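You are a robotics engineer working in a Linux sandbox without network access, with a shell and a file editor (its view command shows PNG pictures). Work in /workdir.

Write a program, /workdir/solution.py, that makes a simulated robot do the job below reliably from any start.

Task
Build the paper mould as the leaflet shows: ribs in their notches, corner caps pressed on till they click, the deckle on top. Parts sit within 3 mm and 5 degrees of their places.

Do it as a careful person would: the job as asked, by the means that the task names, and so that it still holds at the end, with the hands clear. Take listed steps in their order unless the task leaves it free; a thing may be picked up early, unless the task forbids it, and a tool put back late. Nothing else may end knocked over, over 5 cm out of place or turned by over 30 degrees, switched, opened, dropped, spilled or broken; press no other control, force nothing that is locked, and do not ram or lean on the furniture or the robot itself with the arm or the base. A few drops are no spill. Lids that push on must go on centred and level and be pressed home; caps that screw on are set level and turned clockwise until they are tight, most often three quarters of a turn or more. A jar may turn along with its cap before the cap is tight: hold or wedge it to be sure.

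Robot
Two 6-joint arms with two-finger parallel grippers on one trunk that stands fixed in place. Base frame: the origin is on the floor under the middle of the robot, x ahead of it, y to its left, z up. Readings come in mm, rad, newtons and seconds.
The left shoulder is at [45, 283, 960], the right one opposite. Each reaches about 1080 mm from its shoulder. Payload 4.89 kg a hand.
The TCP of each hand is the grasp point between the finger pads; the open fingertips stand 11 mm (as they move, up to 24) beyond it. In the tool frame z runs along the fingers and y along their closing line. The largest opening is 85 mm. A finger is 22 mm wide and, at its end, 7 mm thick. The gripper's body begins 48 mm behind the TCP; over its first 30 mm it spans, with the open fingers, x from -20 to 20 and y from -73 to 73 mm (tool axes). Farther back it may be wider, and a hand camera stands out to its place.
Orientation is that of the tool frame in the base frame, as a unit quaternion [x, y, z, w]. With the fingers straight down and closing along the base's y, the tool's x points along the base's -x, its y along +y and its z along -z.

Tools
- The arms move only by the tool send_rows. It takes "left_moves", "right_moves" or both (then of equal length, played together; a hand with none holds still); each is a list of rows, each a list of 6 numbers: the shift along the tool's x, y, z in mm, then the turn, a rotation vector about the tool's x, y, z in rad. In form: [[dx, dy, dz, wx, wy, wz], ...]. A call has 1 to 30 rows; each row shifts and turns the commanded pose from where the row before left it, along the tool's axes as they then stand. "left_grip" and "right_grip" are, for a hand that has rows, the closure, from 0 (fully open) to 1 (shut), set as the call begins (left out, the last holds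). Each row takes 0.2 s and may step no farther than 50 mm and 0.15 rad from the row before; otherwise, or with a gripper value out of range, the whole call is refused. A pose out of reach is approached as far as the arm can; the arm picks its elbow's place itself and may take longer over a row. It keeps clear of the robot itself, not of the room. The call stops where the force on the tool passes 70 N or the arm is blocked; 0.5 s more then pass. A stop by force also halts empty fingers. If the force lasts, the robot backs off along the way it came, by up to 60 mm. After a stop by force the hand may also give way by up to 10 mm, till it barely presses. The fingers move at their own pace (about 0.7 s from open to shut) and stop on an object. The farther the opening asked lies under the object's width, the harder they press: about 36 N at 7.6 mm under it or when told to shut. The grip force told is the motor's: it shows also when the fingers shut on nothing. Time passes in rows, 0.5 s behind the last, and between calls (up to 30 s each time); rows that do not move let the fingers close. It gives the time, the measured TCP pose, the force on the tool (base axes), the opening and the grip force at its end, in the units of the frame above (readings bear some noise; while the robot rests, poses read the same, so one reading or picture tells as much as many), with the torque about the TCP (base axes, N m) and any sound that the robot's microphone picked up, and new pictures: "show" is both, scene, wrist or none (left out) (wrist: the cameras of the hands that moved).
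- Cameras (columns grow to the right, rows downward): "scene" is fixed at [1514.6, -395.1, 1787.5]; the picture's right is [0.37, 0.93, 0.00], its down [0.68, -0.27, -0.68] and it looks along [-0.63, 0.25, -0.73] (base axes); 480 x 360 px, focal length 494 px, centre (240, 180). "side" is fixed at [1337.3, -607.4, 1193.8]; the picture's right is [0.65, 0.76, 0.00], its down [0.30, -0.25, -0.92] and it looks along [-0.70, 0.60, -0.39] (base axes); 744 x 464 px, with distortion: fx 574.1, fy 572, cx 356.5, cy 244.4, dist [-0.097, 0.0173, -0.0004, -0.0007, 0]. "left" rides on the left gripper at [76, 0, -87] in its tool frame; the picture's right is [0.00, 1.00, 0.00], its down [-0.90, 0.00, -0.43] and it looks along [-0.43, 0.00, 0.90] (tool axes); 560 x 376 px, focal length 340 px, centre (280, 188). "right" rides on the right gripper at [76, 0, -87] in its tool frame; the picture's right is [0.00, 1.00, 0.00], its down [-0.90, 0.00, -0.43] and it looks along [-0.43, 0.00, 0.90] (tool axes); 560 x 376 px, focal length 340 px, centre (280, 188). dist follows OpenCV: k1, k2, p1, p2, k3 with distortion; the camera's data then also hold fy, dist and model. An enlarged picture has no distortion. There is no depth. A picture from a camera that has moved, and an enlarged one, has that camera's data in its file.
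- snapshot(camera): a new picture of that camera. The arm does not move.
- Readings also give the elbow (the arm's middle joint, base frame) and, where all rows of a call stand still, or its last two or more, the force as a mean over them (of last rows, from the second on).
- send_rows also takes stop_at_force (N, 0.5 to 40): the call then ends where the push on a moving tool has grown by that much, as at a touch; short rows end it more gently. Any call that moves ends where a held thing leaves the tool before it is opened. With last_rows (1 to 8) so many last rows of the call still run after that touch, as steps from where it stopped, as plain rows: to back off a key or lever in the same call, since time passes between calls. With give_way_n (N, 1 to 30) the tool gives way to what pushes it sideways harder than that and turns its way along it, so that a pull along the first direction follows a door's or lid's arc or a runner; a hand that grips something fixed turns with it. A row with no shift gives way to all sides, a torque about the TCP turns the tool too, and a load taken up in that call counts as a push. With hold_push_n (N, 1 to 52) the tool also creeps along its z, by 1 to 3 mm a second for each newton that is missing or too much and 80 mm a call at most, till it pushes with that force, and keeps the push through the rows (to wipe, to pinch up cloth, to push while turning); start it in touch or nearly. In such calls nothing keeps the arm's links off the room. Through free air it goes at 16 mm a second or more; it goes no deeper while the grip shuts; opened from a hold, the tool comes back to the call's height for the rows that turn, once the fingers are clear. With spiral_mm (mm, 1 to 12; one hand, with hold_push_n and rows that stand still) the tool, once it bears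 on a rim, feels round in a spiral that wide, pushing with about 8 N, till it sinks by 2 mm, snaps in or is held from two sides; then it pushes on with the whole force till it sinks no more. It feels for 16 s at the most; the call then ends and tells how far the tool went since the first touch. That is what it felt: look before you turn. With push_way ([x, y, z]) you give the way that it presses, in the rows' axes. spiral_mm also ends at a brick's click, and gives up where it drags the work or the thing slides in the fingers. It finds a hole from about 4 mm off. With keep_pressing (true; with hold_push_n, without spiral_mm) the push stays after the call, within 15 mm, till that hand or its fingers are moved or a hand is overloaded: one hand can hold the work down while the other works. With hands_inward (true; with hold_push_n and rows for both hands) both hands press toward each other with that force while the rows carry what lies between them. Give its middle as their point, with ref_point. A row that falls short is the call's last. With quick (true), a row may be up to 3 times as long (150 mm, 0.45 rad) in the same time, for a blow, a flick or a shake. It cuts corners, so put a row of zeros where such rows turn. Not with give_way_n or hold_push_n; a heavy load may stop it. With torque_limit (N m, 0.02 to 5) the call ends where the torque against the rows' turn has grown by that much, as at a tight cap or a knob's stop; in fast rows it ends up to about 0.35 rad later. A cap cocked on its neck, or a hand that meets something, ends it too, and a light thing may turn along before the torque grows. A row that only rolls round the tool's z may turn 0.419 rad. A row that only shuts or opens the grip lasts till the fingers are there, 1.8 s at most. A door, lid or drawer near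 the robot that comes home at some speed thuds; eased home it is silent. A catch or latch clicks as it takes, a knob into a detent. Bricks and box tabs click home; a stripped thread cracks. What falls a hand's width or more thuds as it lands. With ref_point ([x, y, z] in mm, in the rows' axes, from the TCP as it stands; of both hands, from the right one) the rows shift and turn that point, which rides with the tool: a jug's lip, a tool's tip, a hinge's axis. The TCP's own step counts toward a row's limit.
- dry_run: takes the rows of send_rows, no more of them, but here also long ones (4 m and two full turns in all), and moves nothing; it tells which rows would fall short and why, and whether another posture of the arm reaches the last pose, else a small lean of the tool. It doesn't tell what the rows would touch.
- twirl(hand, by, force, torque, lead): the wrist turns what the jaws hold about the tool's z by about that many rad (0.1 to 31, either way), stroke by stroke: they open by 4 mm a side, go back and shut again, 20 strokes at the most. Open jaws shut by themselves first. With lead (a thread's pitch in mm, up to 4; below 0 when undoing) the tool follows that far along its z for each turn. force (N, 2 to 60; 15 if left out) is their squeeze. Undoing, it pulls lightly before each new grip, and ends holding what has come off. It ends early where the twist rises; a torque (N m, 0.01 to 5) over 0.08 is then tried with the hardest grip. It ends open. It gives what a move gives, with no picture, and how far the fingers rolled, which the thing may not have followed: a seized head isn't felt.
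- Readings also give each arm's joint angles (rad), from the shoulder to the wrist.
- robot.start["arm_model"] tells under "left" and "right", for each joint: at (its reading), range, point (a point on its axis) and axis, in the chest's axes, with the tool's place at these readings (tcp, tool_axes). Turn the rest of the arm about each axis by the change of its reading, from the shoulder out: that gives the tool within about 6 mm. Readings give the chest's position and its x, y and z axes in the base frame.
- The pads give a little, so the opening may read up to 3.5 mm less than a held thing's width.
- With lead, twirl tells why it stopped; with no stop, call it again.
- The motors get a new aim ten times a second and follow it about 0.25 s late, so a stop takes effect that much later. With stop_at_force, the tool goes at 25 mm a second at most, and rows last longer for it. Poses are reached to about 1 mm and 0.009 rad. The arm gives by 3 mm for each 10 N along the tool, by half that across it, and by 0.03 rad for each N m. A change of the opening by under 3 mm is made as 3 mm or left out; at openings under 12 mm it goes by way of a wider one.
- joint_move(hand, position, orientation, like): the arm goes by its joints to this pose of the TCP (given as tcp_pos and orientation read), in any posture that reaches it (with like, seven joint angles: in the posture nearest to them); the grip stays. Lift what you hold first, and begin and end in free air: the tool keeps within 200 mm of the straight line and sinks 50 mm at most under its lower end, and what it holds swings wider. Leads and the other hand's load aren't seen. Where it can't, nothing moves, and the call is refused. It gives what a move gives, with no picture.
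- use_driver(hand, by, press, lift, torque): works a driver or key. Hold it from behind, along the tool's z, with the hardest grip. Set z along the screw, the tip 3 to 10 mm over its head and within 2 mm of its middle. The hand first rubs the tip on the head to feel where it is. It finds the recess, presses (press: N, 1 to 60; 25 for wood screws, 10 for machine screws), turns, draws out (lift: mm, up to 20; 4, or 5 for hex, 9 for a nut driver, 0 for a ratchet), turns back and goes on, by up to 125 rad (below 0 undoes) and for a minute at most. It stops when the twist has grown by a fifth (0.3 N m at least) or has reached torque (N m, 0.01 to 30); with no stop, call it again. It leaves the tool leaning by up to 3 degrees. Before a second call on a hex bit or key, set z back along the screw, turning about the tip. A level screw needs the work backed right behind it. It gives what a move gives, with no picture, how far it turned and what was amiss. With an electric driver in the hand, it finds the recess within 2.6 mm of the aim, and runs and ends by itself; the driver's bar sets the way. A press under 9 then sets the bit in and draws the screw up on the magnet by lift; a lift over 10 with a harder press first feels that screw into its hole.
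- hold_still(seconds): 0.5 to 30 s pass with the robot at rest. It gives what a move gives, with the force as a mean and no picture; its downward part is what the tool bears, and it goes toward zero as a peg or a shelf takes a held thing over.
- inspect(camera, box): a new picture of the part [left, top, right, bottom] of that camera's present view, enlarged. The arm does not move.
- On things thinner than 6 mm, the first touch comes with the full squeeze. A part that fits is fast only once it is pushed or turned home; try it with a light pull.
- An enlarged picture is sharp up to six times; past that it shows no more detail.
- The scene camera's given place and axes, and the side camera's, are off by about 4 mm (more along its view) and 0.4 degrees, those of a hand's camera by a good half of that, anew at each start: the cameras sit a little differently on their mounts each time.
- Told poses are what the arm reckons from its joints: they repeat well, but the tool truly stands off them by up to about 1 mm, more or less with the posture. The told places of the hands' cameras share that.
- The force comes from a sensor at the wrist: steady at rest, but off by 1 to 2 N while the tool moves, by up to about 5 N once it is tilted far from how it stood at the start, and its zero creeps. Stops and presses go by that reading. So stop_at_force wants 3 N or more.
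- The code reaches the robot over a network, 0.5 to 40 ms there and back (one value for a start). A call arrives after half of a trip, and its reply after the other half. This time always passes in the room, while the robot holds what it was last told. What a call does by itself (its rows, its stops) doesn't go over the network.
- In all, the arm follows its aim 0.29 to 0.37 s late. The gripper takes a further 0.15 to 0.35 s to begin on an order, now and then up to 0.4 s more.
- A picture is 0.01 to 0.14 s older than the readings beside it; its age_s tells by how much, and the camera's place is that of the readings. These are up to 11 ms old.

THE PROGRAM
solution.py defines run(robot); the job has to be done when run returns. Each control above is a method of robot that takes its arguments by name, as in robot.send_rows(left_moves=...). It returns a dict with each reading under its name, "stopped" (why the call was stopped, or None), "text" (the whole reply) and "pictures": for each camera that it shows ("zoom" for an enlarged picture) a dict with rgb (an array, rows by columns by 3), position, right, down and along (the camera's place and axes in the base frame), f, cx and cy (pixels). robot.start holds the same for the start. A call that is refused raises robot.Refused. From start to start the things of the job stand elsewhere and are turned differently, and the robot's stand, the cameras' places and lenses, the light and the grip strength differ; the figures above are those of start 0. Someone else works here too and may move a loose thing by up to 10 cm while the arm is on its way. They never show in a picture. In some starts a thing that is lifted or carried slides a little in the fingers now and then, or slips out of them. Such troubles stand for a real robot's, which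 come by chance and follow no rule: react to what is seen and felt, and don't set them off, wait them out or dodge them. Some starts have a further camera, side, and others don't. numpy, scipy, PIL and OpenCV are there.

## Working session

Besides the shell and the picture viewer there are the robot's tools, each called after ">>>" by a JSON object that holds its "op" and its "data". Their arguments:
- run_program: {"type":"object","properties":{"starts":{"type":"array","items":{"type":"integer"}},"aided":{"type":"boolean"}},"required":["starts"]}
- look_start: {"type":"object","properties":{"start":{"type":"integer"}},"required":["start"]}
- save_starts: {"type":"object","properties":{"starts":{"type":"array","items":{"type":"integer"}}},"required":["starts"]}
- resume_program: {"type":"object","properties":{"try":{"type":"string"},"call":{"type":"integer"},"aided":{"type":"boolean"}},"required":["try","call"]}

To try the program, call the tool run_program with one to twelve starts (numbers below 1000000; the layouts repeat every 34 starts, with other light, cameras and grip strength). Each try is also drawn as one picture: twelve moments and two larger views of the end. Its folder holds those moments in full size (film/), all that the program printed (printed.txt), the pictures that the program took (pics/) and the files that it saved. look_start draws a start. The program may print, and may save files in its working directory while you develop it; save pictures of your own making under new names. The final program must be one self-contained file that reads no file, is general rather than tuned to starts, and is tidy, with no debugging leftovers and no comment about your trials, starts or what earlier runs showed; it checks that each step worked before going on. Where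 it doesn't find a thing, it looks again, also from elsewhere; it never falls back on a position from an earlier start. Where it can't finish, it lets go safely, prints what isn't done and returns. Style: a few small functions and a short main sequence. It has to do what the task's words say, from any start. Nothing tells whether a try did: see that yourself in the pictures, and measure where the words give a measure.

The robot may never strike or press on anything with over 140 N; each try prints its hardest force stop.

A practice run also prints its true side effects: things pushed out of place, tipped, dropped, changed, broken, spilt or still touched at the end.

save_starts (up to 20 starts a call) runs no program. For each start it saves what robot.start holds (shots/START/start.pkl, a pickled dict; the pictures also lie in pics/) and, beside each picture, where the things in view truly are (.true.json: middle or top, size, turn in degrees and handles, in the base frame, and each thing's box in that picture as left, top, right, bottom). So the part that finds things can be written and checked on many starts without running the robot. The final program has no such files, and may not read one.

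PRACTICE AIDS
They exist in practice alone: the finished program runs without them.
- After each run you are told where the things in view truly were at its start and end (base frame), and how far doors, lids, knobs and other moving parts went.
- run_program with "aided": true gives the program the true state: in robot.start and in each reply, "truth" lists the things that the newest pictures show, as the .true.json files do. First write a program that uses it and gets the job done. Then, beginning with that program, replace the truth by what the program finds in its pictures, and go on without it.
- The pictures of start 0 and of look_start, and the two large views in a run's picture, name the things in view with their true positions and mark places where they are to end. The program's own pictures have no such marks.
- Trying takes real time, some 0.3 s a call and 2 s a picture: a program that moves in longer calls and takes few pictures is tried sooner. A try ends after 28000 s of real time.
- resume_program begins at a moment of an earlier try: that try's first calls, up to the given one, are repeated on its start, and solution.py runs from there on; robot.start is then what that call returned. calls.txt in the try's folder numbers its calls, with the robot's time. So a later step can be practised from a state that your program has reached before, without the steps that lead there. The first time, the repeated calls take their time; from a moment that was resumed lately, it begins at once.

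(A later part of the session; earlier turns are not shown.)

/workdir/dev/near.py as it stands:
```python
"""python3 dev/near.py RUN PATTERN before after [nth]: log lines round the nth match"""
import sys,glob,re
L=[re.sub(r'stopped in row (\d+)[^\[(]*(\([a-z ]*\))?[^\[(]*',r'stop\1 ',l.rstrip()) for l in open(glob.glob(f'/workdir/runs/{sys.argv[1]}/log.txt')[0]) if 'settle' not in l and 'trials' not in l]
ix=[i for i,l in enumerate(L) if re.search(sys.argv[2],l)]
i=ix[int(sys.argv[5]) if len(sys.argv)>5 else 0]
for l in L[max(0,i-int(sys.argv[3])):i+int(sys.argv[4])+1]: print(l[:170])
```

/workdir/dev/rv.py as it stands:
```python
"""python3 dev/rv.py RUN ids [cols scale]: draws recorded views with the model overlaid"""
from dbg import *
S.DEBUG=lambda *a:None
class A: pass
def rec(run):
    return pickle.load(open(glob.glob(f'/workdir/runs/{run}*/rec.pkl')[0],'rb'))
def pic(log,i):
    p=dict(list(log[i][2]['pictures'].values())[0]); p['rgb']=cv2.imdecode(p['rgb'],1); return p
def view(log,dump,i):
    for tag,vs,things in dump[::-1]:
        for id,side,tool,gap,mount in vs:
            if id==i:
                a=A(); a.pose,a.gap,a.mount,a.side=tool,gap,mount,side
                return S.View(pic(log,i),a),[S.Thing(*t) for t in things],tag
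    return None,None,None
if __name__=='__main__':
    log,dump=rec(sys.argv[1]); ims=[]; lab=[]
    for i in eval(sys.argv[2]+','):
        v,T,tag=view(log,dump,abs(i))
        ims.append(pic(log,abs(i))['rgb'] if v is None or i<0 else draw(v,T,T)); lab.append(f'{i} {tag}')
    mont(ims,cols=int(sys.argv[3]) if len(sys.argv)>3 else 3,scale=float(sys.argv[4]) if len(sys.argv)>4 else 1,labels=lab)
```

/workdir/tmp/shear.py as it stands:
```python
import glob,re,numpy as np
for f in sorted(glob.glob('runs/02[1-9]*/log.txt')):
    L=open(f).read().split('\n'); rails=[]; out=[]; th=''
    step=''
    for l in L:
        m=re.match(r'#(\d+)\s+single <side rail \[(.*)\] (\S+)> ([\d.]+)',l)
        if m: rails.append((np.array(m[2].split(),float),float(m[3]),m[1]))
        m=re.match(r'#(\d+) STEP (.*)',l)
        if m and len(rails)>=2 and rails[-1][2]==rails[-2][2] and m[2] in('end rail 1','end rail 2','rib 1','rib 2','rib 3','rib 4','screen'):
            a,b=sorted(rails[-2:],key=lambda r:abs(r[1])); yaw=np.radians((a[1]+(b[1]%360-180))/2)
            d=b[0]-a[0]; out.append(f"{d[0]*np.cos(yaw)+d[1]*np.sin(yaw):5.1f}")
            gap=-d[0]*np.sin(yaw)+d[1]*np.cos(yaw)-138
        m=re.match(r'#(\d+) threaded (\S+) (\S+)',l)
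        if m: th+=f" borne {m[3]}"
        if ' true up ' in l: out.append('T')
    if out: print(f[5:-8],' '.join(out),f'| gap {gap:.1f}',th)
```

```bash
cd /workdir; python3 dev/near.py 028_start153 'not in its place' 14 12 | cut -c1-190; echo; python3 dev/near.py 028_start155 'frame is no longer' 10 14 | cut -c1-190;  echo; python3 dev/near.py 028_start151 'fingers met' 3 12 | cut -c1-200; python3 tmp/shear.py | grep 028_
```

```text
#66 aside <rib [602.8 -42.1 741.2] 15.8> P[ 556.  -190.1  739.1][  0.    0.  -29.2] right P[-0.   0.  26.5][180.   0. 180.]
#68 refit <rib [603.6 -41.8 740.7] 15.7> 0.99 v68
#72 gripped <rib [603.6 -41.8 740.7] 15.7> 8.10 [-0.22 0.55 0.03|0 -2 3.7]
#75 held <rib [ 555.9 -189.6  754.3] -29.6> (0.96 0.93) [0.41 0.38 -0.22|0 -7 -0.9] (v75)
#76 lowered -0.43 [0.2 0.  1.3] [-0.38 0.37 -0.43|-3 -8 -8.5]
#80 refit <rib [ 555.6 -189.5  738.5] -29.5> 0.99 v80
#80 aside <cap [528.2  27.4 740.1] -0.0> P[508.   97.9 739.1][ 0.  0. -0.] right P[-0.  -0.  26.5][-180.    0. -150.]
#82 refit <cap [529.4  27.1 740.1] -0.0> 1.00 v82
#86 gripped <cap [529.4  27.1 740.1] -0.0> 12.90 [-0.11 -0.11 0.04|2 1 3.4]
#89 held <cap [508.2  98.4 754.9] -0.2> (0.95 0.92) [-0.21 0.28 0.14|-1 2 -0.0] (v89)
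#90 lowered -0.97 [0.3 0.4 0.7] [0.02 0.15 -0.97|-3 1 -3.5]
#94 refit <cap [507.2  97.5 739.1] -0.2> 1.00 v94
#98   single <side rail [567.2 -98.5 741.9] -0.7> 0.00 (0.00 0.00 0.00)
#98 placed <side rail [567.2 -98.5 741.9] -0.7> False 31.80 (v96 v97 v98)
#98 TROUBLE the side rail is not in its place
#99 put back P[627.4 -14.6 906.9][-179.9  -25.2 -150.3] 85.10 v99
#110 fallen ((0.93 607.19 -18.50) (0.90 607.19 -18.50) (0.77 601.19 -20.50) (0.46 707.19 -24.50)) 0:0.89 0:0.89 0:0.74 0:0.74 0:0.89 1:0.61
#114 fallen ((0.92 606.17 -19.18) (0.88 606.17 -19.18) (0.69 614.17 -21.18) (0.48 678.17 208.82)) 0:0.94 0:0.94 0:0.73 0:0.73 1:0.62 3:0.59
#114 lost 0.94 0 P[606.2 -19.3 741.7][-0.1  0.  -0.9] (v104 v106 v108 v110 v112 v114)
#114 STEP labelled side rail
#117 label (0.05 0.05) v117
#120 label (0.19 0.11) v120
#120 fit in <side rail [605.8 -19.  742.1] -0.9> right P[-0.  0. 31.][180.   0. 180.]
#122 refit <side rail [606.3 -19.3 742.1] -0.9> 0.90 v122
#126 gripped <side rail [606.3 -19.3 742.1] -0.9> 22.10 [0.69 -0.24 0.00|2 4 -1.9]
#129 held <side rail [598.4 -98.9 796.4] 0.1> (1.00 0.99) [0.21 0.32 0.20|-0 2 -1.4] (v129)
#132 held <side rail [598.6 -98.7 749.1] 0.2> (1.00 1.00) [-0.04 -0.01 0.04|-1 2 0.0] (v131 v132)

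#324 carry 159.90 [ 0.4 13.7 -0.5] [ -0.7 -13.6  -0.5]
#333 frame 0.99 [-1.02 -0.23 -0.04|-2 2 -3.6] (v331 v332 v333)
#333   single <screen [598.7  19.8 764.6] -0.1> 1.00 (1.00)
#333 placed <screen [598.7  19.8 764.6] -0.1> True 0.03 (v331 v332 v333)
#333 STEP cap 1
#333 fit in <cap [ 507.3 -116.6  739.5] 0.0> left P[-0.   0.  26.5][-180.    0.  150.]
#335 refit <cap [ 507.4 -116.6  739.5] 0.0> 1.00 v335
#339 gripped <cap [ 507.4 -116.6  739.5] 0.0> 12.80 [0.10 -0.14 -0.60|0 0 6.7]
#342 held <cap [504.4 -49.1 822.5] -0.4> (0.89 0.89) [-0.15 -0.30 0.00|-1 -1 -0.0] (v342)
#342 frame 0.32 [-0.02 -0.14 -0.10|0 -1 -1.4] (v342)
#342 TROUBLE the frame is no longer where it was
#343 put back P[504.5 -48.7 849.6][-180.     0.   149.6] 12.80 v343
#352 frame 0.97 [0.20 0.10 -0.05|0 -0 2.8] (v350 v351 v352)
#361 fallen ((0.92 507.03 -116.85) (0.78 497.03 99.15) (0.77 507.03 -116.85) (0.76 495.03 107.15)) 0:1.00 0:1.00 3:0.54 3:0.52 3:0.49 3:0.48
#367 fallen ((0.95 507.39 -116.88) (0.83 277.39 23.12) (0.81 497.39 99.12) (0.77 501.39 91.12)) 0:1.00 3:0.84 3:0.76 3:0.51 3:0.50 3:0.44
#367 lost 1.00 0 P[ 507.3 -117.   739.9][ -0.    0.  -13.8] (v355 v357 v359 v361 v363 v364 v366 v367)
#367 STEP cap 1
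#367 fit in <cap [ 507.3 -117.   739.9] -13.8> right P[-0.  -0.  26.5][-180.    0. -150.]
#369 refit <cap [ 507.4 -116.7  739.8] -13.8> 1.00 v369
#373 gripped <cap [ 507.4 -116.7  739.8] -13.8> 12.80 [0.70 -0.11 0.32|-5 3 6.2]
#376 held <cap [504.7 -49.3 821.7] -0.3> (0.95 0.95) [0.09 0.20 0.01|0 -1 0.0] (v376)
#376 frame 0.65 [0.20 -0.10 -0.51|1 1 0.1] (v376)
#379 held <cap [504.5 -49.6 787.5] 0.0> (0.96 0.96) [-0.17 -0.11 0.27|-1 1 -0.0] (v378 v379)
#379 frame 0.61 [1.15 0.77 -2.03|2 -4 1.6] (v378 v379)
#379 pin 0.91 [-0.07 -0.00 -0.00|-0 -0 -0.0]

#52 label (0.19 0.12) v52
#52 aside <deckle [782.    1.  740.2] -84.3> P[827.7   0.2 738.9][  0.    0.  -84.3] right P[94.  -0.  26.5][180.   0. -90.]
#54 refit <deckle [781.5   0.4 740.4] -84.4> 0.98 v54
#57 TROUBLE the fingers met something on the way to the deckle
#58 put back P[790.9 -93.3 776. ][ 179.9    0.  -174.2] 31.90 v58
#70 fallen ((0.88 843.48 30.40) (0.86 845.48 30.40) (0.57 839.48 26.40) (0.51 865.48 58.40)) 0:0.81 0:0.81 0:0.81 0:0.29
#74 fallen ((0.87 842.01 29.98) (0.85 844.01 29.98) (0.49 852.01 31.98) (0.47 854.01 31.98)) 0:0.88 0:0.88 0:0.88 0:0.88
#74 lost 0.88 0 P[844.   30.2 739.9][ -0.2   0.1 -84.8] (v64 v66 v68 v70 v72 v74)
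#74 STEP labelled side rail
#78 label (0.05 0.05) v78
#81 label (0.20 0.11) v81
#81 aside <rib [598.4 -59.6 740.5] -8.8> P[635.7  96.2 738.9][ 0.   0.  -8.8] right P[-0.   0.  26.5][180.   0. 180.]
#83 refit <rib [598.8 -60.  740.1] -8.8> 0.99 v83
#87 gripped <rib [598.8 -60.  740.1] -8.8> 7.90 [0.01 0.31 0.49|2 -2 -1.1]
#90 held <rib [635.3  96.5 753.6] -8.8> (0.95 0.93) [0.18 -0.13 -0.14|0 -3 -1.5] (v90)
#91 lowered -1.15 [0.2 0.  1.7] [0.10 0.35 -1.15|-2 -5 0.2]
028_start139   0.7   0.6   0.5   0.5   0.1   0.1   0.0 | gap 0.0  borne 0.30
028_start143   0.3  -0.0  -0.1  -0.5  -0.3  -0.5  -0.8 | gap -0.1  borne 0.20
028_start146  -0.3  -0.6  -0.4  -0.5  -0.5  -0.7  -0.4 | gap -0.3  borne -0.40
028_start147   0.8   0.7   0.6   0.7   0.9   0.6   0.3   0.2 | gap 0.4  borne -0.00
028_start148   0.3   0.3   0.3   0.3   0.3   0.4   0.5 | gap 0.4  borne -0.30
028_start149   0.4   0.2   0.4   0.6   0.4   0.4  -0.1 | gap -0.1  borne 0.60
028_start150   0.9   1.0   1.1   0.8   0.5   0.4   0.4  -0.2 | gap -0.2  borne -0.10
028_start151  -0.2  -0.3  -0.3  -0.4  -0.4  -0.5  -0.9 | gap -0.4  borne 1.20
028_start152   0.1   0.0   0.1  -0.3  -0.3  -0.3  -0.7 | gap 0.1  borne 9.20 borne 5.00 borne 3.00
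028_start153   0.9   1.3   1.2   1.2   0.9   1.1   0.9 | gap 0.2  borne 0.30
028_start154  -0.8  -0.8  -0.8  -0.6  -0.6  -0.4  -0.9 | gap 0.0  borne -0.50
028_start155   1.0   0.1   0.2   0.6   0.1   0.0  -0.5  -0.6 | gap -0.2  borne 1.70
```

```bash
cd /workdir; cat dev/build.sh; wc -l src/*.py; python3 dev/near.py 028_start152 threaded 12 25
```

```text
#!/bin/bash
cd /workdir
if [ "$1" = final ]; then cat src/*.py | grep -v '^ *DEBUG(' > solution.py; else cat src/*.py dev/wrap.py $1 > solution.py; fi
python3 -m py_compile solution.py && wc -l solution.py
  257 src/a_geom.py
  164 src/b_fit.py
  229 src/b_gfind.py
  204 src/c_arm.py
  210 src/d_bench.py
  539 src/e_handle.py
  342 src/f_main.py
 1945 total
#330 screen <screen [652.4 121.  782.4] -0.1> 0.99 (v328 v329 v330)
#330 frame 0.89 [-0.69 -0.93 0.16|1 -3 1.3] (v328 v329 v330)
#333 screen <screen [649.5 121.8 782.8] -0.2> 0.99 (v331 v332 v333)
#333 frame 0.88 [1.07 1.05 0.27|-0 2 2.4] (v331 v332 v333)
#333 holes [-1.89 -1.29 -2.23 -1.29  2.34 -0.25  1.49 -0.25]
#334 carry 209.93 [-15.4   1.8  -0.9] [14.7 -1.5  0.2]
#337 screen <screen [651.7 119.7 783.1] 0.2> 0.99 (v335 v336 v337)
#337 frame 0.86 [-1.15 -1.05 -0.55|-0 -3 -1.7] (v335 v336 v337)
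#340 screen <screen [649.8 121.1 783.2] 0.0> 0.99 (v338 v339 v340)
#340 frame 0.87 [1.13 1.09 0.41|-0 3 -0.3] (v338 v339 v340)
#340 holes [-1.64  0.41 -1.35  0.41  1.58 -0.12  1.65 -0.12]
#341 carry 209.51 [-16.5  -0.7   8.5] [14.7 -1.4  0. ]
#341 threaded 18.23 9.20
#342 carry 209.43 [-13.4   1.1  -1.1] [12.5 -1.  -0.4]
#345 screen <screen [651.3 120.1 781.7] -0.3> 1.00 (v343 v344 v345)
#345 frame 0.88 [-0.85 -1.13 -0.18|1 -3 0.3] (v343 v344 v345)
#348 screen <screen [649.5 121.5 782. ] 0.0> 0.99 (v346 v347 v348)
#348 frame 0.81 [0.59 0.75 0.13|0 2 1.9] (v346 v347 v348)
#348 holes [-0.42 -0.8  -1.2  -0.8   1.77 -0.76  1.48 -0.76]
#349 carry 209.63 [-13.8   1.   -1.1] [13.5 -0.4 -0.6]
#352 screen <screen [652.4 120.5 782.2] -0.1> 0.99 (v350 v351 v352)
#352 frame 0.86 [-0.75 -0.79 -0.26|-0 -2 -1.6] (v350 v351 v352)
#355 screen <screen [650.1 121.8 782.6] -0.1> 0.99 (v353 v354 v355)
#355 frame 0.84 [0.82 1.09 0.38|-0 2 0.3] (v353 v354 v355)
#355 holes [-1.96 -0.95 -2.26 -0.95  1.39 -0.55  0.92 -0.55]
#356 carry 209.63 [-14.8   0.7  -1.3] [14.3 -0.6 -0.5]
#359 screen <screen [652.3 119.9 782.4] -0.0> 0.99 (v357 v358 v359)
#359 frame 0.88 [-0.71 -1.21 -0.24|0 -2 -0.7] (v357 v358 v359)
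#362 screen <screen [649.6 121.  782.8] -0.3> 0.99 (v360 v361 v362)
#362 frame 0.91 [0.79 0.92 0.21|-0 3 -0.3] (v360 v361 v362)
#362 holes [-1.82 -0.31 -1.93 -0.31  2.01  0.08  1.37  0.08]
#363 carry 209.61 [-16.5   1.4   3.1] [14.  -1.4  0.1]
#363 threaded 17.82 5.00
#364 carry 209.52 [-14.3   1.8  -1.4] [13.8 -1.4 -0.2]
#367 screen <screen [652.5 120.7 782.8] 0.3> 0.99 (v365 v366 v367)
#367 frame 0.88 [-0.86 -0.66 -0.37|0 -3 0.2] (v365 v366 v367)
#370 screen <screen [649.5 121.3 782.7] -0.1> 0.99 (v368 v369 v370)
#370 frame 0.77 [0.78 0.69 0.37|1 2 3.3] (v368 v369 v370)
```

```bash
cd /workdir; cat src/f_main.py
```

```text
# ---------------------------------------------------------------- the screen, carried between both hands

SCREEN_GAP, SCREEN_TIPS, SCREEN_SQUEEZE = 62.0, 4.0, 14.0
SCREEN_SPREAD = [3, 3, 3, 0.012, 0.012, 0.02]
SCREEN_PLAY, SCREEN_ROOM = 3.5, 31.0


def screen_holds():
    """Pairs of tool poses in the screen's frame, with the fingers' narrow sides at two opposite edges."""
    for lean, (turn, half) in itertools.product((0, -0.15, 0.15), ((np.pi / 2, 80), (0, 105), (np.pi, 105))):
        height = fingertip_reach(SCREEN_GAP) - SCREEN_TIPS - 28 * abs(lean)
        yield np.array([turned(z=turn) @ turned(x=lean) @ turned(z=side) @ shifted(half + 11, 0, height)
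                        @ turned(z=np.pi) @ FINGERS_DOWN for side in (0, np.pi)])


def screen_way(start, seat):
    """The stops of the screen from where it lies to above its seat."""
    above = raised(seat, LEAD["screen"] + 8)
    lifted = raised(start, above[2, 3] - start[2, 3])
    return [lifted, lying((lifted[0, 3] + above[0, 3]) / 2, *above[1:3, 3], yaw_of(above)), above]


def edge_room(tools, things):
    """How far the fingers stay from the things as they come down beside the screen's edges."""
    return finger_room(tools @ shifted(x=SCREEN_PLAY), SCREEN_GAP - 2 * FINGER_PLAY, things).min()


def clear_edges(bench, screen, tools):
    for part in list(bench.loose):
        if part is not screen and edge_room(tools, [part]) < 4 and not set_aside(bench, part):
            raise Trouble(f"a {part.kind} is in the way of the screen")
    bench.at_hand = screen


def push_screen_back(bench):
    """Slides the screen back on its rest where it leaves too little room beside the frame."""
    screen = bench.loose_screen
    if not screen or bench.site.plan_distance(screen.outline).min() > SCREEN_ROOM - 3:
        return
    edges = [tool for hold in itertools.islice(screen_holds(), 2) for tool in hold]
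    edge = min(edges, key=lambda tool: np.linalg.norm((screen.pose @ tool)[:3, 3] - bench.mat.place))
    push = way_clear(screen, bench.site, -(screen.pose @ edge)[:3, 0], SCREEN_ROOM)
    ways = [(arm, edge @ shifted(x=SCREEN_PLAY) @ turned(z=flip)) for flip in (0, np.pi) for arm in bench.arms[::-1]]
    ways = [(arm, tool) for arm, tool in ways
            if arm.can_take([shifted(*s) @ screen.pose @ tool for s in (0 * UP, LOOK_HEIGHT * UP, push)]).all()]
    if not ways:
        raise Trouble("neither arm can push the screen back")
    arm, tool = ways[0]
    DEBUG("push", screen, push, arm.side, tool)
    clear_edges(bench, screen, screen.pose @ edge[None])
    arm.travel(raised(screen.pose @ tool, LOOK_HEIGHT))
    arm.set_gap(SCREEN_GAP)
    refit(bench, screen, arm.view())
    arm.slide(raised(levelled(screen.pose) @ tool, 25))
    stopped = arm.rise(-25, 4.0, stop_at_force=7) or arm.slide(shifted(*push + SCREEN_PLAY * unit(push)) @ arm.aim, 3.0)
    arm.slide(shifted(*-2 * unit(push)) @ arm.aim)
    arm.rise(LOOK_HEIGHT)
    arm.set_gap(85)
    if stopped:
        raise Trouble("the fingers met something beside the screen")
    screen.pose = shifted(*push) @ screen.pose
    refit(bench, screen, arm.view())


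def screen_hold_cost(bench, screen, seat, hold):
    stops = [raised(screen.pose, LOOK_HEIGHT), screen.pose] + screen_way(screen.pose, seat) + [raised(seat, 5)]
    way = np.array([pose for a, b in zip(stops, stops[1:]) for pose in glide(a, b, 30)])
    paths = [way @ tool @ shifted(x=SCREEN_PLAY) for tool in hold]
    left, right = (arm.posture(path)[2] for arm, path in zip(bench.arms, paths))
    apart = distance_between(left, right)
    room = edge_room(screen.pose @ hold, bench.built.values())
    if room < 1 or apart.min() < 20 or not all(arm.can_take(path).all() for arm, path in zip(bench.arms, paths)):
        return np.inf
    leaflet = min((bench.leaflet_gap(balls[..., :3]) - balls[..., 3]).min() for balls in (left, right))
    return max(0, 25 - leaflet) / 10 + 50 * (1 + hold[0, 2, 2]) + abs(hold[0, 0, 3]) / 200


def move_both(bench, goals, pace, **options):
    count = max(len(glide(arm.aim, goal, pace)) for arm, goal in zip(bench.arms, goals))
    return bench.send({arm: glide(arm.aim, goal, pace, count=count) for arm, goal in zip(bench.arms, goals)}, **options)


def carry_screen(bench, screen, poses):
    """Carries the screen through these poses, the hands pressing on its edges."""
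    for i in range(0, len(poses), 30):
        changes = np.array(poses[i:i + 30]) @ np.linalg.inv(screen.pose)
        bench.send({arm: list(changes @ arm.aim) for arm in bench.arms}, hold_push_n=SCREEN_SQUEEZE, hands_inward=True)
        screen.pose = changes[-1] @ screen.pose
        left, right = bench.arms
        width = np.linalg.norm(left.pose[:3, 3] - right.pose[:3, 3]) - 22
        DEBUG("carry", width, left.force, right.force)
        if np.abs(2 * screen.shape.half - width).min() > 3.5:
            raise Trouble("the hands have no hold on the screen")


def sight_screen(bench, screen, seat):
    """Each camera measures the two holes and pins on its side; gives the move that brings them in line."""
    holes, pins = [], []
    for arm in bench.arms:
        near = sorted(([x, y, 0] for x, y in CORNERS), key=lambda p: np.linalg.norm(apply(screen.pose, p) - arm.pose[:3, 3]))[:2]
        views = [arm.view()] + [arm.view(point, 3.0) for point in apply(screen.pose, near)]
        search([screen], views[:1], [], 3.0)
        fitting = fit([screen], views, bench.parts, SCREEN_SPREAD, (4, 3, 2.5, 2, 1.5, 1, 0.6, 0.4))
        DEBUG("screen", screen, fitting, views)
        if fitting < 0.4:
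            raise Trouble("the screen has slipped")
        measure_frame(bench, views)
        holes.extend(apply(screen.pose, near))
        pins.extend(apply(seat(), near))
    DEBUG("holes", (np.array(pins) - holes)[:, :2].ravel())
    change = level_change(holes, pins)
    return change, np.linalg.norm(apply(change, holes) - holes, axis=1).max()


def level_change(points, goals):
    """The level shift and turn that best take the points to their goals."""
    a, b = (np.array(p)[:, 0] + 1j * np.array(p)[:, 1] for p in (points, goals))
    turn = np.angle(np.vdot(a - a.mean(), b - b.mean()))
    shift = b.mean() - a.mean() * np.exp(1j * turn)
    return lying(shift.real, shift.imag, 0, turn)


def thread_screen(bench, screen, seat):
    """Lines the held screen up over the pins and lowers it on to them, as far as the fingertips allow."""
    def sink(depth):
        carry_screen(bench, screen, glide(screen.pose, raised(screen.pose, -depth), 1.0, count=3))
        return sum(arm.force[2] for arm in bench.arms)

    for attempt in range(12):
        change, error = sight_screen(bench, screen, seat)
        height = screen.place[2] - seat()[2, 3]
        over = raised(change @ screen.pose, LEAD["screen"] - height)
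        if attempt and error < 0.5 + 0.1 * attempt:
            free = sum(arm.force[2] for arm in bench.arms)
            borne = sink(height - 8.5) - free
            DEBUG("threaded", height, borne)
            if borne < 2 + 0.2 * attempt:
                tips = min(arm.pose[2, 3] for arm in bench.arms) - fingertip_reach(SCREEN_GAP)
                sink(max(tips - seat()[2, 3] - 1.5, 1.5))
                return
        carry_screen(bench, screen, glide(screen.pose, over, 2.0, count=4))
    raise Trouble("the screen does not go on to the pins")


def lay_screen(bench, screen, seat):
    screen.pose = levelled(screen.pose @ turned(z=np.pi * (np.cos(yaw_of(screen.pose) - yaw_of(seat())) < 0)))
    hold = min(screen_holds(), key=partial(screen_hold_cost, bench, screen, seat()))
    if np.isinf(screen_hold_cost(bench, screen, seat(), hold)):
        raise Trouble("no hold takes the screen to its place")
    DEBUG("screen hold", list(hold))
    beside = hold @ shifted(x=SCREEN_PLAY)
    clear_edges(bench, screen, np.vstack([screen.pose @ hold, raised(seat(), 5) @ hold]))
    for arm, tool in zip(bench.arms, beside):
        arm.travel(raised(screen.pose @ tool, LOOK_HEIGHT), together=arm is bench.arms[1])
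        arm.set_gap(SCREEN_GAP)
    for arm in bench.arms:
        refit(bench, screen, arm.view())
    origin = screen.pose = levelled(screen.pose)
    move_both(bench, raised(origin @ beside, 25), 20.0)
    if move_both(bench, origin @ beside, 4.0, stop_at_force=7):
        raise Trouble("the fingers met something on the way to the screen")
    try:
        carry_screen(bench, screen, [origin] * 8)
        for stop in screen_way(origin, seat()):
            carry_screen(bench, screen, glide(screen.pose, stop, 4.0))
        thread_screen(bench, screen, seat)
    finally:
        move_both(bench, [arm.aim @ shifted(x=9) for arm in bench.arms], 2.0)
        move_both(bench, [raised(arm.aim, LOOK_HEIGHT) for arm in bench.arms], 20.0)
        for arm in bench.arms:
            arm.set_gap(85)
            arm.catch_up()
    screen.pose = seat()


# ---------------------------------------------------------------- the leaflet's steps

CREEP = 1.2  # pressing the caps shoves the frame about this far from the robot


def leaflet_steps(bench):
    """Kind and seat of each part in turn, by name; a seat follows the side rails as last measured."""
    def on_rails(x, height=0.0):
        first, second = bench.built["labelled side rail"], bench.built["plain side rail"]
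        return np.array([apply(first.pose, [x, 0, height]), apply(second.pose, [-x, 0, height])])

    def across(x, height):
        a, b = on_rails(x, height)
        return lying(*(a + b) / 2, np.arctan2(b[1] - a[1], b[0] - a[0]))

    def on_pins(height):
        pins = np.vstack([on_rails(x, height) for x in (-PIN_X, PIN_X)])
        return raised(level_change(CORNERS, pins), pins[:, 2].mean())

    top = FRAME_HEIGHT + SCREEN_THICKNESS
    steps = [("labelled side rail", "side rail", lambda: bench.mat.pose @ shifted(-CREEP, -PIN_Y, MAT_THICKNESS)),
             ("plain side rail", "side rail",
              lambda: levelled(bench.built["labelled side rail"].pose) @ shifted(y=2 * PIN_Y) @ turned(z=np.pi))]
    steps += [(f"end rail {i + 1}", "end rail", partial(across, x, 0)) for i, x in enumerate((-PIN_X, PIN_X))]
    steps += [(f"rib {i + 1}", "rib", partial(across, x, NOTCH_FLOOR)) for i, x in enumerate(NOTCHES)]
    steps += [("screen", "screen", partial(on_pins, FRAME_HEIGHT))]
    steps += [(f"cap {i + 1}", "cap", lambda x=x, y=y: shifted(*on_rails(x, top)[int(y > 0)])) for i, (x, y) in enumerate(CORNERS)]
    steps += [("deckle", "deckle", partial(on_pins, top))]
    return {name: (kind, seat) for name, kind, seat in steps}


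def clear_site(bench, keep, seat):
    """Lays aside the loose parts, but for this one, that are in the way of its seat or of later ones."""
    place = Thing(keep.kind, seat)
    for _ in range(2):
        others = [part for part in bench.loose if part is not keep and part.kind != "screen"]
        for part in others:
            if place.plan_distance(part.outline).min() < 16:
                moved = set_aside(bench, part) or make_room_for(bench, part) and set_aside(bench, part)
                if not moved and bench.site.plan_distance(part.outline).min() < 2:
                    set_aside(bench, part, [place])
            elif part.kind != keep.kind and bench.site.plan_distance(part.outline).min() < 20:
                set_aside(bench, part)
    for part in others:
        if place.plan_distance(part.outline).min() < 2:
            raise Trouble(f"a {part.kind} lies in the way and cannot be moved")


def choose_part(bench, name, kind, seat):
    """The loose part to fit next: one that can go straight to the seat, if need be after it is laid down anew."""
    if not any(part.kind == kind for part in bench.loose):
        bench.find_missing_parts()
    choice = sorted([part for part in bench.loose if part.kind == kind], key=lambda part: offset_from(part, seat))
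    if not choice:
        raise Trouble(f"no loose {kind} is in sight")
    if name == "labelled side rail":
        choice = [bench.labelled_rail()]
    clear_site(bench, choice[0], seat)
    for part in choice:
        if kind == "screen" or offset_from(part, seat) < 2 or move_to_seat(bench, part, seat):
            return part
    for part in choice:
        if set_aside(bench, part):
            return part
    raise Trouble(f"no hold takes a {kind} to its place")


def do_step(bench, steps, name):
    kind, seat = steps[name]
    for part in bench.loose:
        if part.kind in LIES:
            stand_up(bench, part)
    if kind == "end rail":
        true_up(bench, bench.built["plain side rail"], steps["plain side rail"][1])
    part = choose_part(bench, name, kind, seat())
    clear_site(bench, part, seat())
    if len(bench.built) < 2:
        push_screen_back(bench)
    bench.at_hand = part
    if offset_from(part, seat()) > 2:
        (lay_screen if kind == "screen" else fit_in)(bench, part, seat)
    if kind == "cap" and not bench.clicked():
        press_cap(bench, seat())
    if not is_seated(bench, part, seat):
        raise Trouble(f"the {kind} is not in its place")
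    bench.loose.remove(part)
    bench.built[name], bench.at_hand, bench.setbacks = part, None, 0
    bench.heard.clear()


def free_hands(bench):
    for arm in bench.arms:
        if not arm.parked:
            put_back(arm)


def came_to_rest_in(bench, kind, seat):
    """Tells if a part that is not accounted for has ended up in this seat, and notes it if so."""
    part = Thing(kind, seat())
    bench.loose.append(part)
    try:
        if is_seated(bench, part, seat) and (
                kind in ("screen", "cap") or fit([part], bench.side_views(part), bench.parts, LEVEL_SPREAD) > 0.65):
            return True
    except Trouble:
        pass
    bench.loose.remove(part)
    return False


def take_stock(bench, kind, seat):
    """After a setback: frees the hands, then finds the frame and the part that was being handled."""
    free_hands(bench)
    part, bench.at_hand = bench.at_hand, None
    doubted = [other for other in bench.loose if other is part or other.kind == kind and bench.setbacks > 1]
    bench.loose = [other for other in bench.loose if other not in doubted]
    near_seat = part and part.kind == kind and offset_from(part, seat()) < 15
    if not (near_seat and came_to_rest_in(bench, kind, seat)):
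        find_frame(bench)
        if part and part.kind in LIES:
            bench.find_lost_part(part.kind, part.place)
    if bench.missing():
        bench.find_missing_parts(near=part and part.place)


def build(bench, steps):
    """Does the steps in their order, taking stock and trying again after each setback."""
    failed = None
    for _ in range(3 * len(steps)):
        try:
            if failed:
                take_stock(bench, *steps[failed])
            failed = next((name for name in steps if name not in bench.built), None)
            if failed is None:
                return
            DEBUG("STEP", failed)
            do_step(bench, steps, failed)
            failed = None
        except Trouble as trouble:
            DEBUG("TROUBLE", trouble)
            print(f"{failed}: {trouble}")
            bench.setbacks += 1
            if bench.setbacks > 5:
                return


def run(robot):
    bench = Bench(robot)
    DEBUG("bench", bench)
    steps = leaflet_steps(bench)
    try:
        overview = bench.find_workplace()
        bench.find_missing_parts(overview + bench.calibrate_cameras(overview))
        bench.map_ground()
        build(bench, steps)
    except (Trouble, robot.Refused) as trouble:
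        print("Stopped:", trouble)
    try:
        free_hands(bench)
        for arm in bench.arms:
            arm.park()
    except (Trouble, robot.Refused) as trouble:
        print("The arms are not parked:", trouble)
    undone = [name for name in steps if name not in bench.built]
    print("Not done: " + ", ".join(undone) if undone else "The mould is built.")
```

```bash
cd /workdir; grep -n -A60 "STEP screen" runs/028_start152/log.txt | tail -n 32; grep -h threaded runs/028_*/log.txt runs/027_*/log.txt; python3 dev/rv.py 028_start152 '335,336,337,338,339,340' 3 1.0
```

```text
233-#342 carry 209.43 [-13.4   1.1  -1.1] [12.5 -1.  -0.4]
234-#345 screen <screen [651.3 120.1 781.7] -0.3> 1.00 (v343 v344 v345)
235-#345 frame 0.88 [-0.85 -1.13 -0.18|1 -3 0.3] (v343 v344 v345)
236-#348 screen <screen [649.5 121.5 782. ] 0.0> 0.99 (v346 v347 v348)
237-#348 frame 0.81 [0.59 0.75 0.13|0 2 1.9] (v346 v347 v348)
238-#348 holes [-0.42 -0.8  -1.2  -0.8   1.77 -0.76  1.48 -0.76]
239-#349 carry 209.63 [-13.8   1.   -1.1] [13.5 -0.4 -0.6]
240-#352 screen <screen [652.4 120.5 782.2] -0.1> 0.99 (v350 v351 v352)
241-#352 frame 0.86 [-0.75 -0.79 -0.26|-0 -2 -1.6] (v350 v351 v352)
242-#355 screen <screen [650.1 121.8 782.6] -0.1> 0.99 (v353 v354 v355)
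243-#355 frame 0.84 [0.82 1.09 0.38|-0 2 0.3] (v353 v354 v355)
244-#355 holes [-1.96 -0.95 -2.26 -0.95  1.39 -0.55  0.92 -0.55]
245-#356 carry 209.63 [-14.8   0.7  -1.3] [14.3 -0.6 -0.5]
246-#359 screen <screen [652.3 119.9 782.4] -0.0> 0.99 (v357 v358 v359)
247-#359 frame 0.88 [-0.71 -1.21 -0.24|0 -2 -0.7] (v357 v358 v359)
248-#362 screen <screen [649.6 121.  782.8] -0.3> 0.99 (v360 v361 v362)
249-#362 frame 0.91 [0.79 0.92 0.21|-0 3 -0.3] (v360 v361 v362)
250-#362 holes [-1.82 -0.31 -1.93 -0.31  2.01  0.08  1.37  0.08]
251-#363 carry 209.61 [-16.5   1.4   3.1] [14.  -1.4  0.1]
252-#363 threaded 17.82 5.00
253-#364 carry 209.52 [-14.3   1.8  -1.4] [13.8 -1.4 -0.2]
254-#367 screen <screen [652.5 120.7 782.8] 0.3> 0.99 (v365 v366 v367)
255-#367 frame 0.88 [-0.86 -0.66 -0.37|0 -3 0.2] (v365 v366 v367)
256-#370 screen <screen [649.5 121.3 782.7] -0.1> 0.99 (v368 v369 v370)
257-#370 frame 0.77 [0.78 0.69 0.37|1 2 3.3] (v368 v369 v370)
258-#370 holes [-2.49 -0.24 -1.75 -0.23  2.09 -0.21  1.41 -0.21]
259-#371 carry 209.52 [-14.2   1.7   1.1] [13.8 -1.4  0.3]
260-#371 threaded 17.67 3.00
261-#372 carry 209.61 [-14.6   0.3   5.8] [14.1 -1.4  0.3]
262-#381 frame 0.94 [-1.45 -0.55 -0.24|-1 0 -3.5] (v379 v380 v381)
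263-#381   single <screen [649.8 120.1 764.8] 0.0> 1.00 (1.00)
264-#381 placed <screen [649.8 120.1 764.8] 0.0> True 0.02 (v379 v380 v381)
#295 threaded 18.35 0.30
#333 threaded 18.17 0.20
#357 threaded 17.84 -0.40
#338 threaded 17.82 -0.00
#300 threaded 17.94 -0.30
#339 threaded 18.81 0.60
#359 threaded 17.86 -0.10
#364 threaded 18.41 1.20
#341 threaded 18.23 9.20
#363 threaded 17.82 5.00
#371 threaded 17.67 3.00
#356 threaded 17.49 0.30
#305 threaded 18.00 -0.50
#323 threaded 17.86 1.70
#436 threaded 18.09 1.40
#298 threaded 17.80 0.00
#326 threaded 17.82 0.80
#310 threaded 18.01 0.70
#390 threaded 17.40 0.30
#363 threaded 17.67 0.00
#305 threaded 18.23 1.20
#425 threaded 18.12 0.10
#364 threaded 17.82 3.80
#305 threaded 18.13 0.30
#433 threaded 17.98 -0.30
```

```bash
cd /workdir; for d in runs/027_* runs/028_*; do echo "$d $(grep -B2 threaded $d/log.txt | grep -E 'holes|threaded' | tr '\n' ' ')"; done
```

```text
runs/027_start134 #435 holes [ 0.72  0.25  0.2   0.25 -1.28  0.26 -0.92  0.26] #436 threaded 18.09 1.40 
runs/027_start135 #297 holes [-0.05 -0.2   0.75 -0.21 -0.01  0.28  0.08  0.28] #298 threaded 17.80 0.00 
runs/027_start136 #325 holes [-0.47 -0.32  0.   -0.32 -0.03 -0.11 -0.13 -0.11] #326 threaded 17.82 0.80 
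runs/027_start137 #309 holes [ 0.18  0.13  0.36  0.13  0.64 -0.01  0.33 -0.02] #310 threaded 18.01 0.70 
runs/027_start138 #389 holes [-0.22 -0.64  0.16 -0.63  0.53  0.54 -0.93  0.53] #390 threaded 17.40 0.30 
runs/027_start139 
runs/027_start140 #362 holes [ 0.73  0.38  0.13  0.38  0.35  0.11 -0.24  0.1 ] #363 threaded 17.67 0.00 
runs/027_start141 #304 holes [-0.15 -0.22 -0.14  0.76  0.58  0.03  0.57  1.69] #305 threaded 18.23 1.20 
runs/027_start142 #424 holes [ 0.66 -0.24 -0.85 -0.24  0.25 -0.16 -0.65 -0.16] #425 threaded 18.12 0.10 
runs/027_start143 #363 holes [-1.41 -0.2  -0.96 -0.2   0.35  0.14  1.12  0.14] #364 threaded 17.82 3.80 
runs/027_start144 #304 holes [-0.38  0.65 -0.21  0.65  0.36  0.48  0.09  0.48] #305 threaded 18.13 0.30 
runs/027_start145 #432 holes [0.67 0.19 0.55 0.19 0.51 0.29 0.4  0.29] #433 threaded 17.98 -0.30 
runs/028_start139 #294 holes [ 0.11  0.12 -0.51  0.12  0.3   0.48  0.09  0.48] #295 threaded 18.35 0.30 
runs/028_start143 #332 holes [ 0.13  0.28  0.27  0.28  0.3   0.35 -0.23  0.35] #333 threaded 18.17 0.20 
runs/028_start146 #356 holes [-0.14  0.03 -0.58  0.03  0.59 -0.38 -0.82 -0.38] #357 threaded 17.84 -0.40 
runs/028_start147 #337 holes [ 0.28 -0.38 -0.26 -0.38  0.65 -0.15  0.06 -0.15] #338 threaded 17.82 -0.00 
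runs/028_start148 #299 holes [ 0.16  0.37 -0.19  0.38  0.19 -0.2   0.09 -0.2 ] #300 threaded 17.94 -0.30 
runs/028_start149 #338 holes [ 0.77  0.44 -0.54  0.45  0.59  0.21 -0.53  0.2 ] #339 threaded 18.81 0.60 
runs/028_start150 #358 holes [ 0.53  0.36 -0.23  0.36 -0.14  0.43 -0.09  0.43] #359 threaded 17.86 -0.10 
runs/028_start151 #363 holes [-0.2  -0.15 -0.41 -0.15 -0.23 -0.38  0.02 -0.38] #364 threaded 18.41 1.20 
runs/028_start152 #340 holes [-1.64  0.41 -1.35  0.41  1.58 -0.12  1.65 -0.12] #341 threaded 18.23 9.20 #362 holes [-1.82 -0.31 -1.93 -0.31  2.01  0.08  1.37  0.08] #363 threaded 17.82 5.00 #370 holes [-2.49 -0.24 -1.75 -0.23  2.09 -0.21  1.41 -0.21] #371 threaded 17.67 3.00 
runs/028_start153 #355 holes [ 0.39 -0.45  0.03 -0.45 -0.01 -0.25  0.02 -0.25] #356 threaded 17.49 0.30 
runs/028_start154 #304 holes [ 0.49  0.56  0.08  0.56 -0.29  0.57 -0.59  0.57] #305 threaded 18.00 -0.50 
runs/028_start155 #322 holes [-0.54  0.07 -0.54  0.79 -0.65 -0.05 -0.66  0.31] #323 threaded 17.86 1.70 
```

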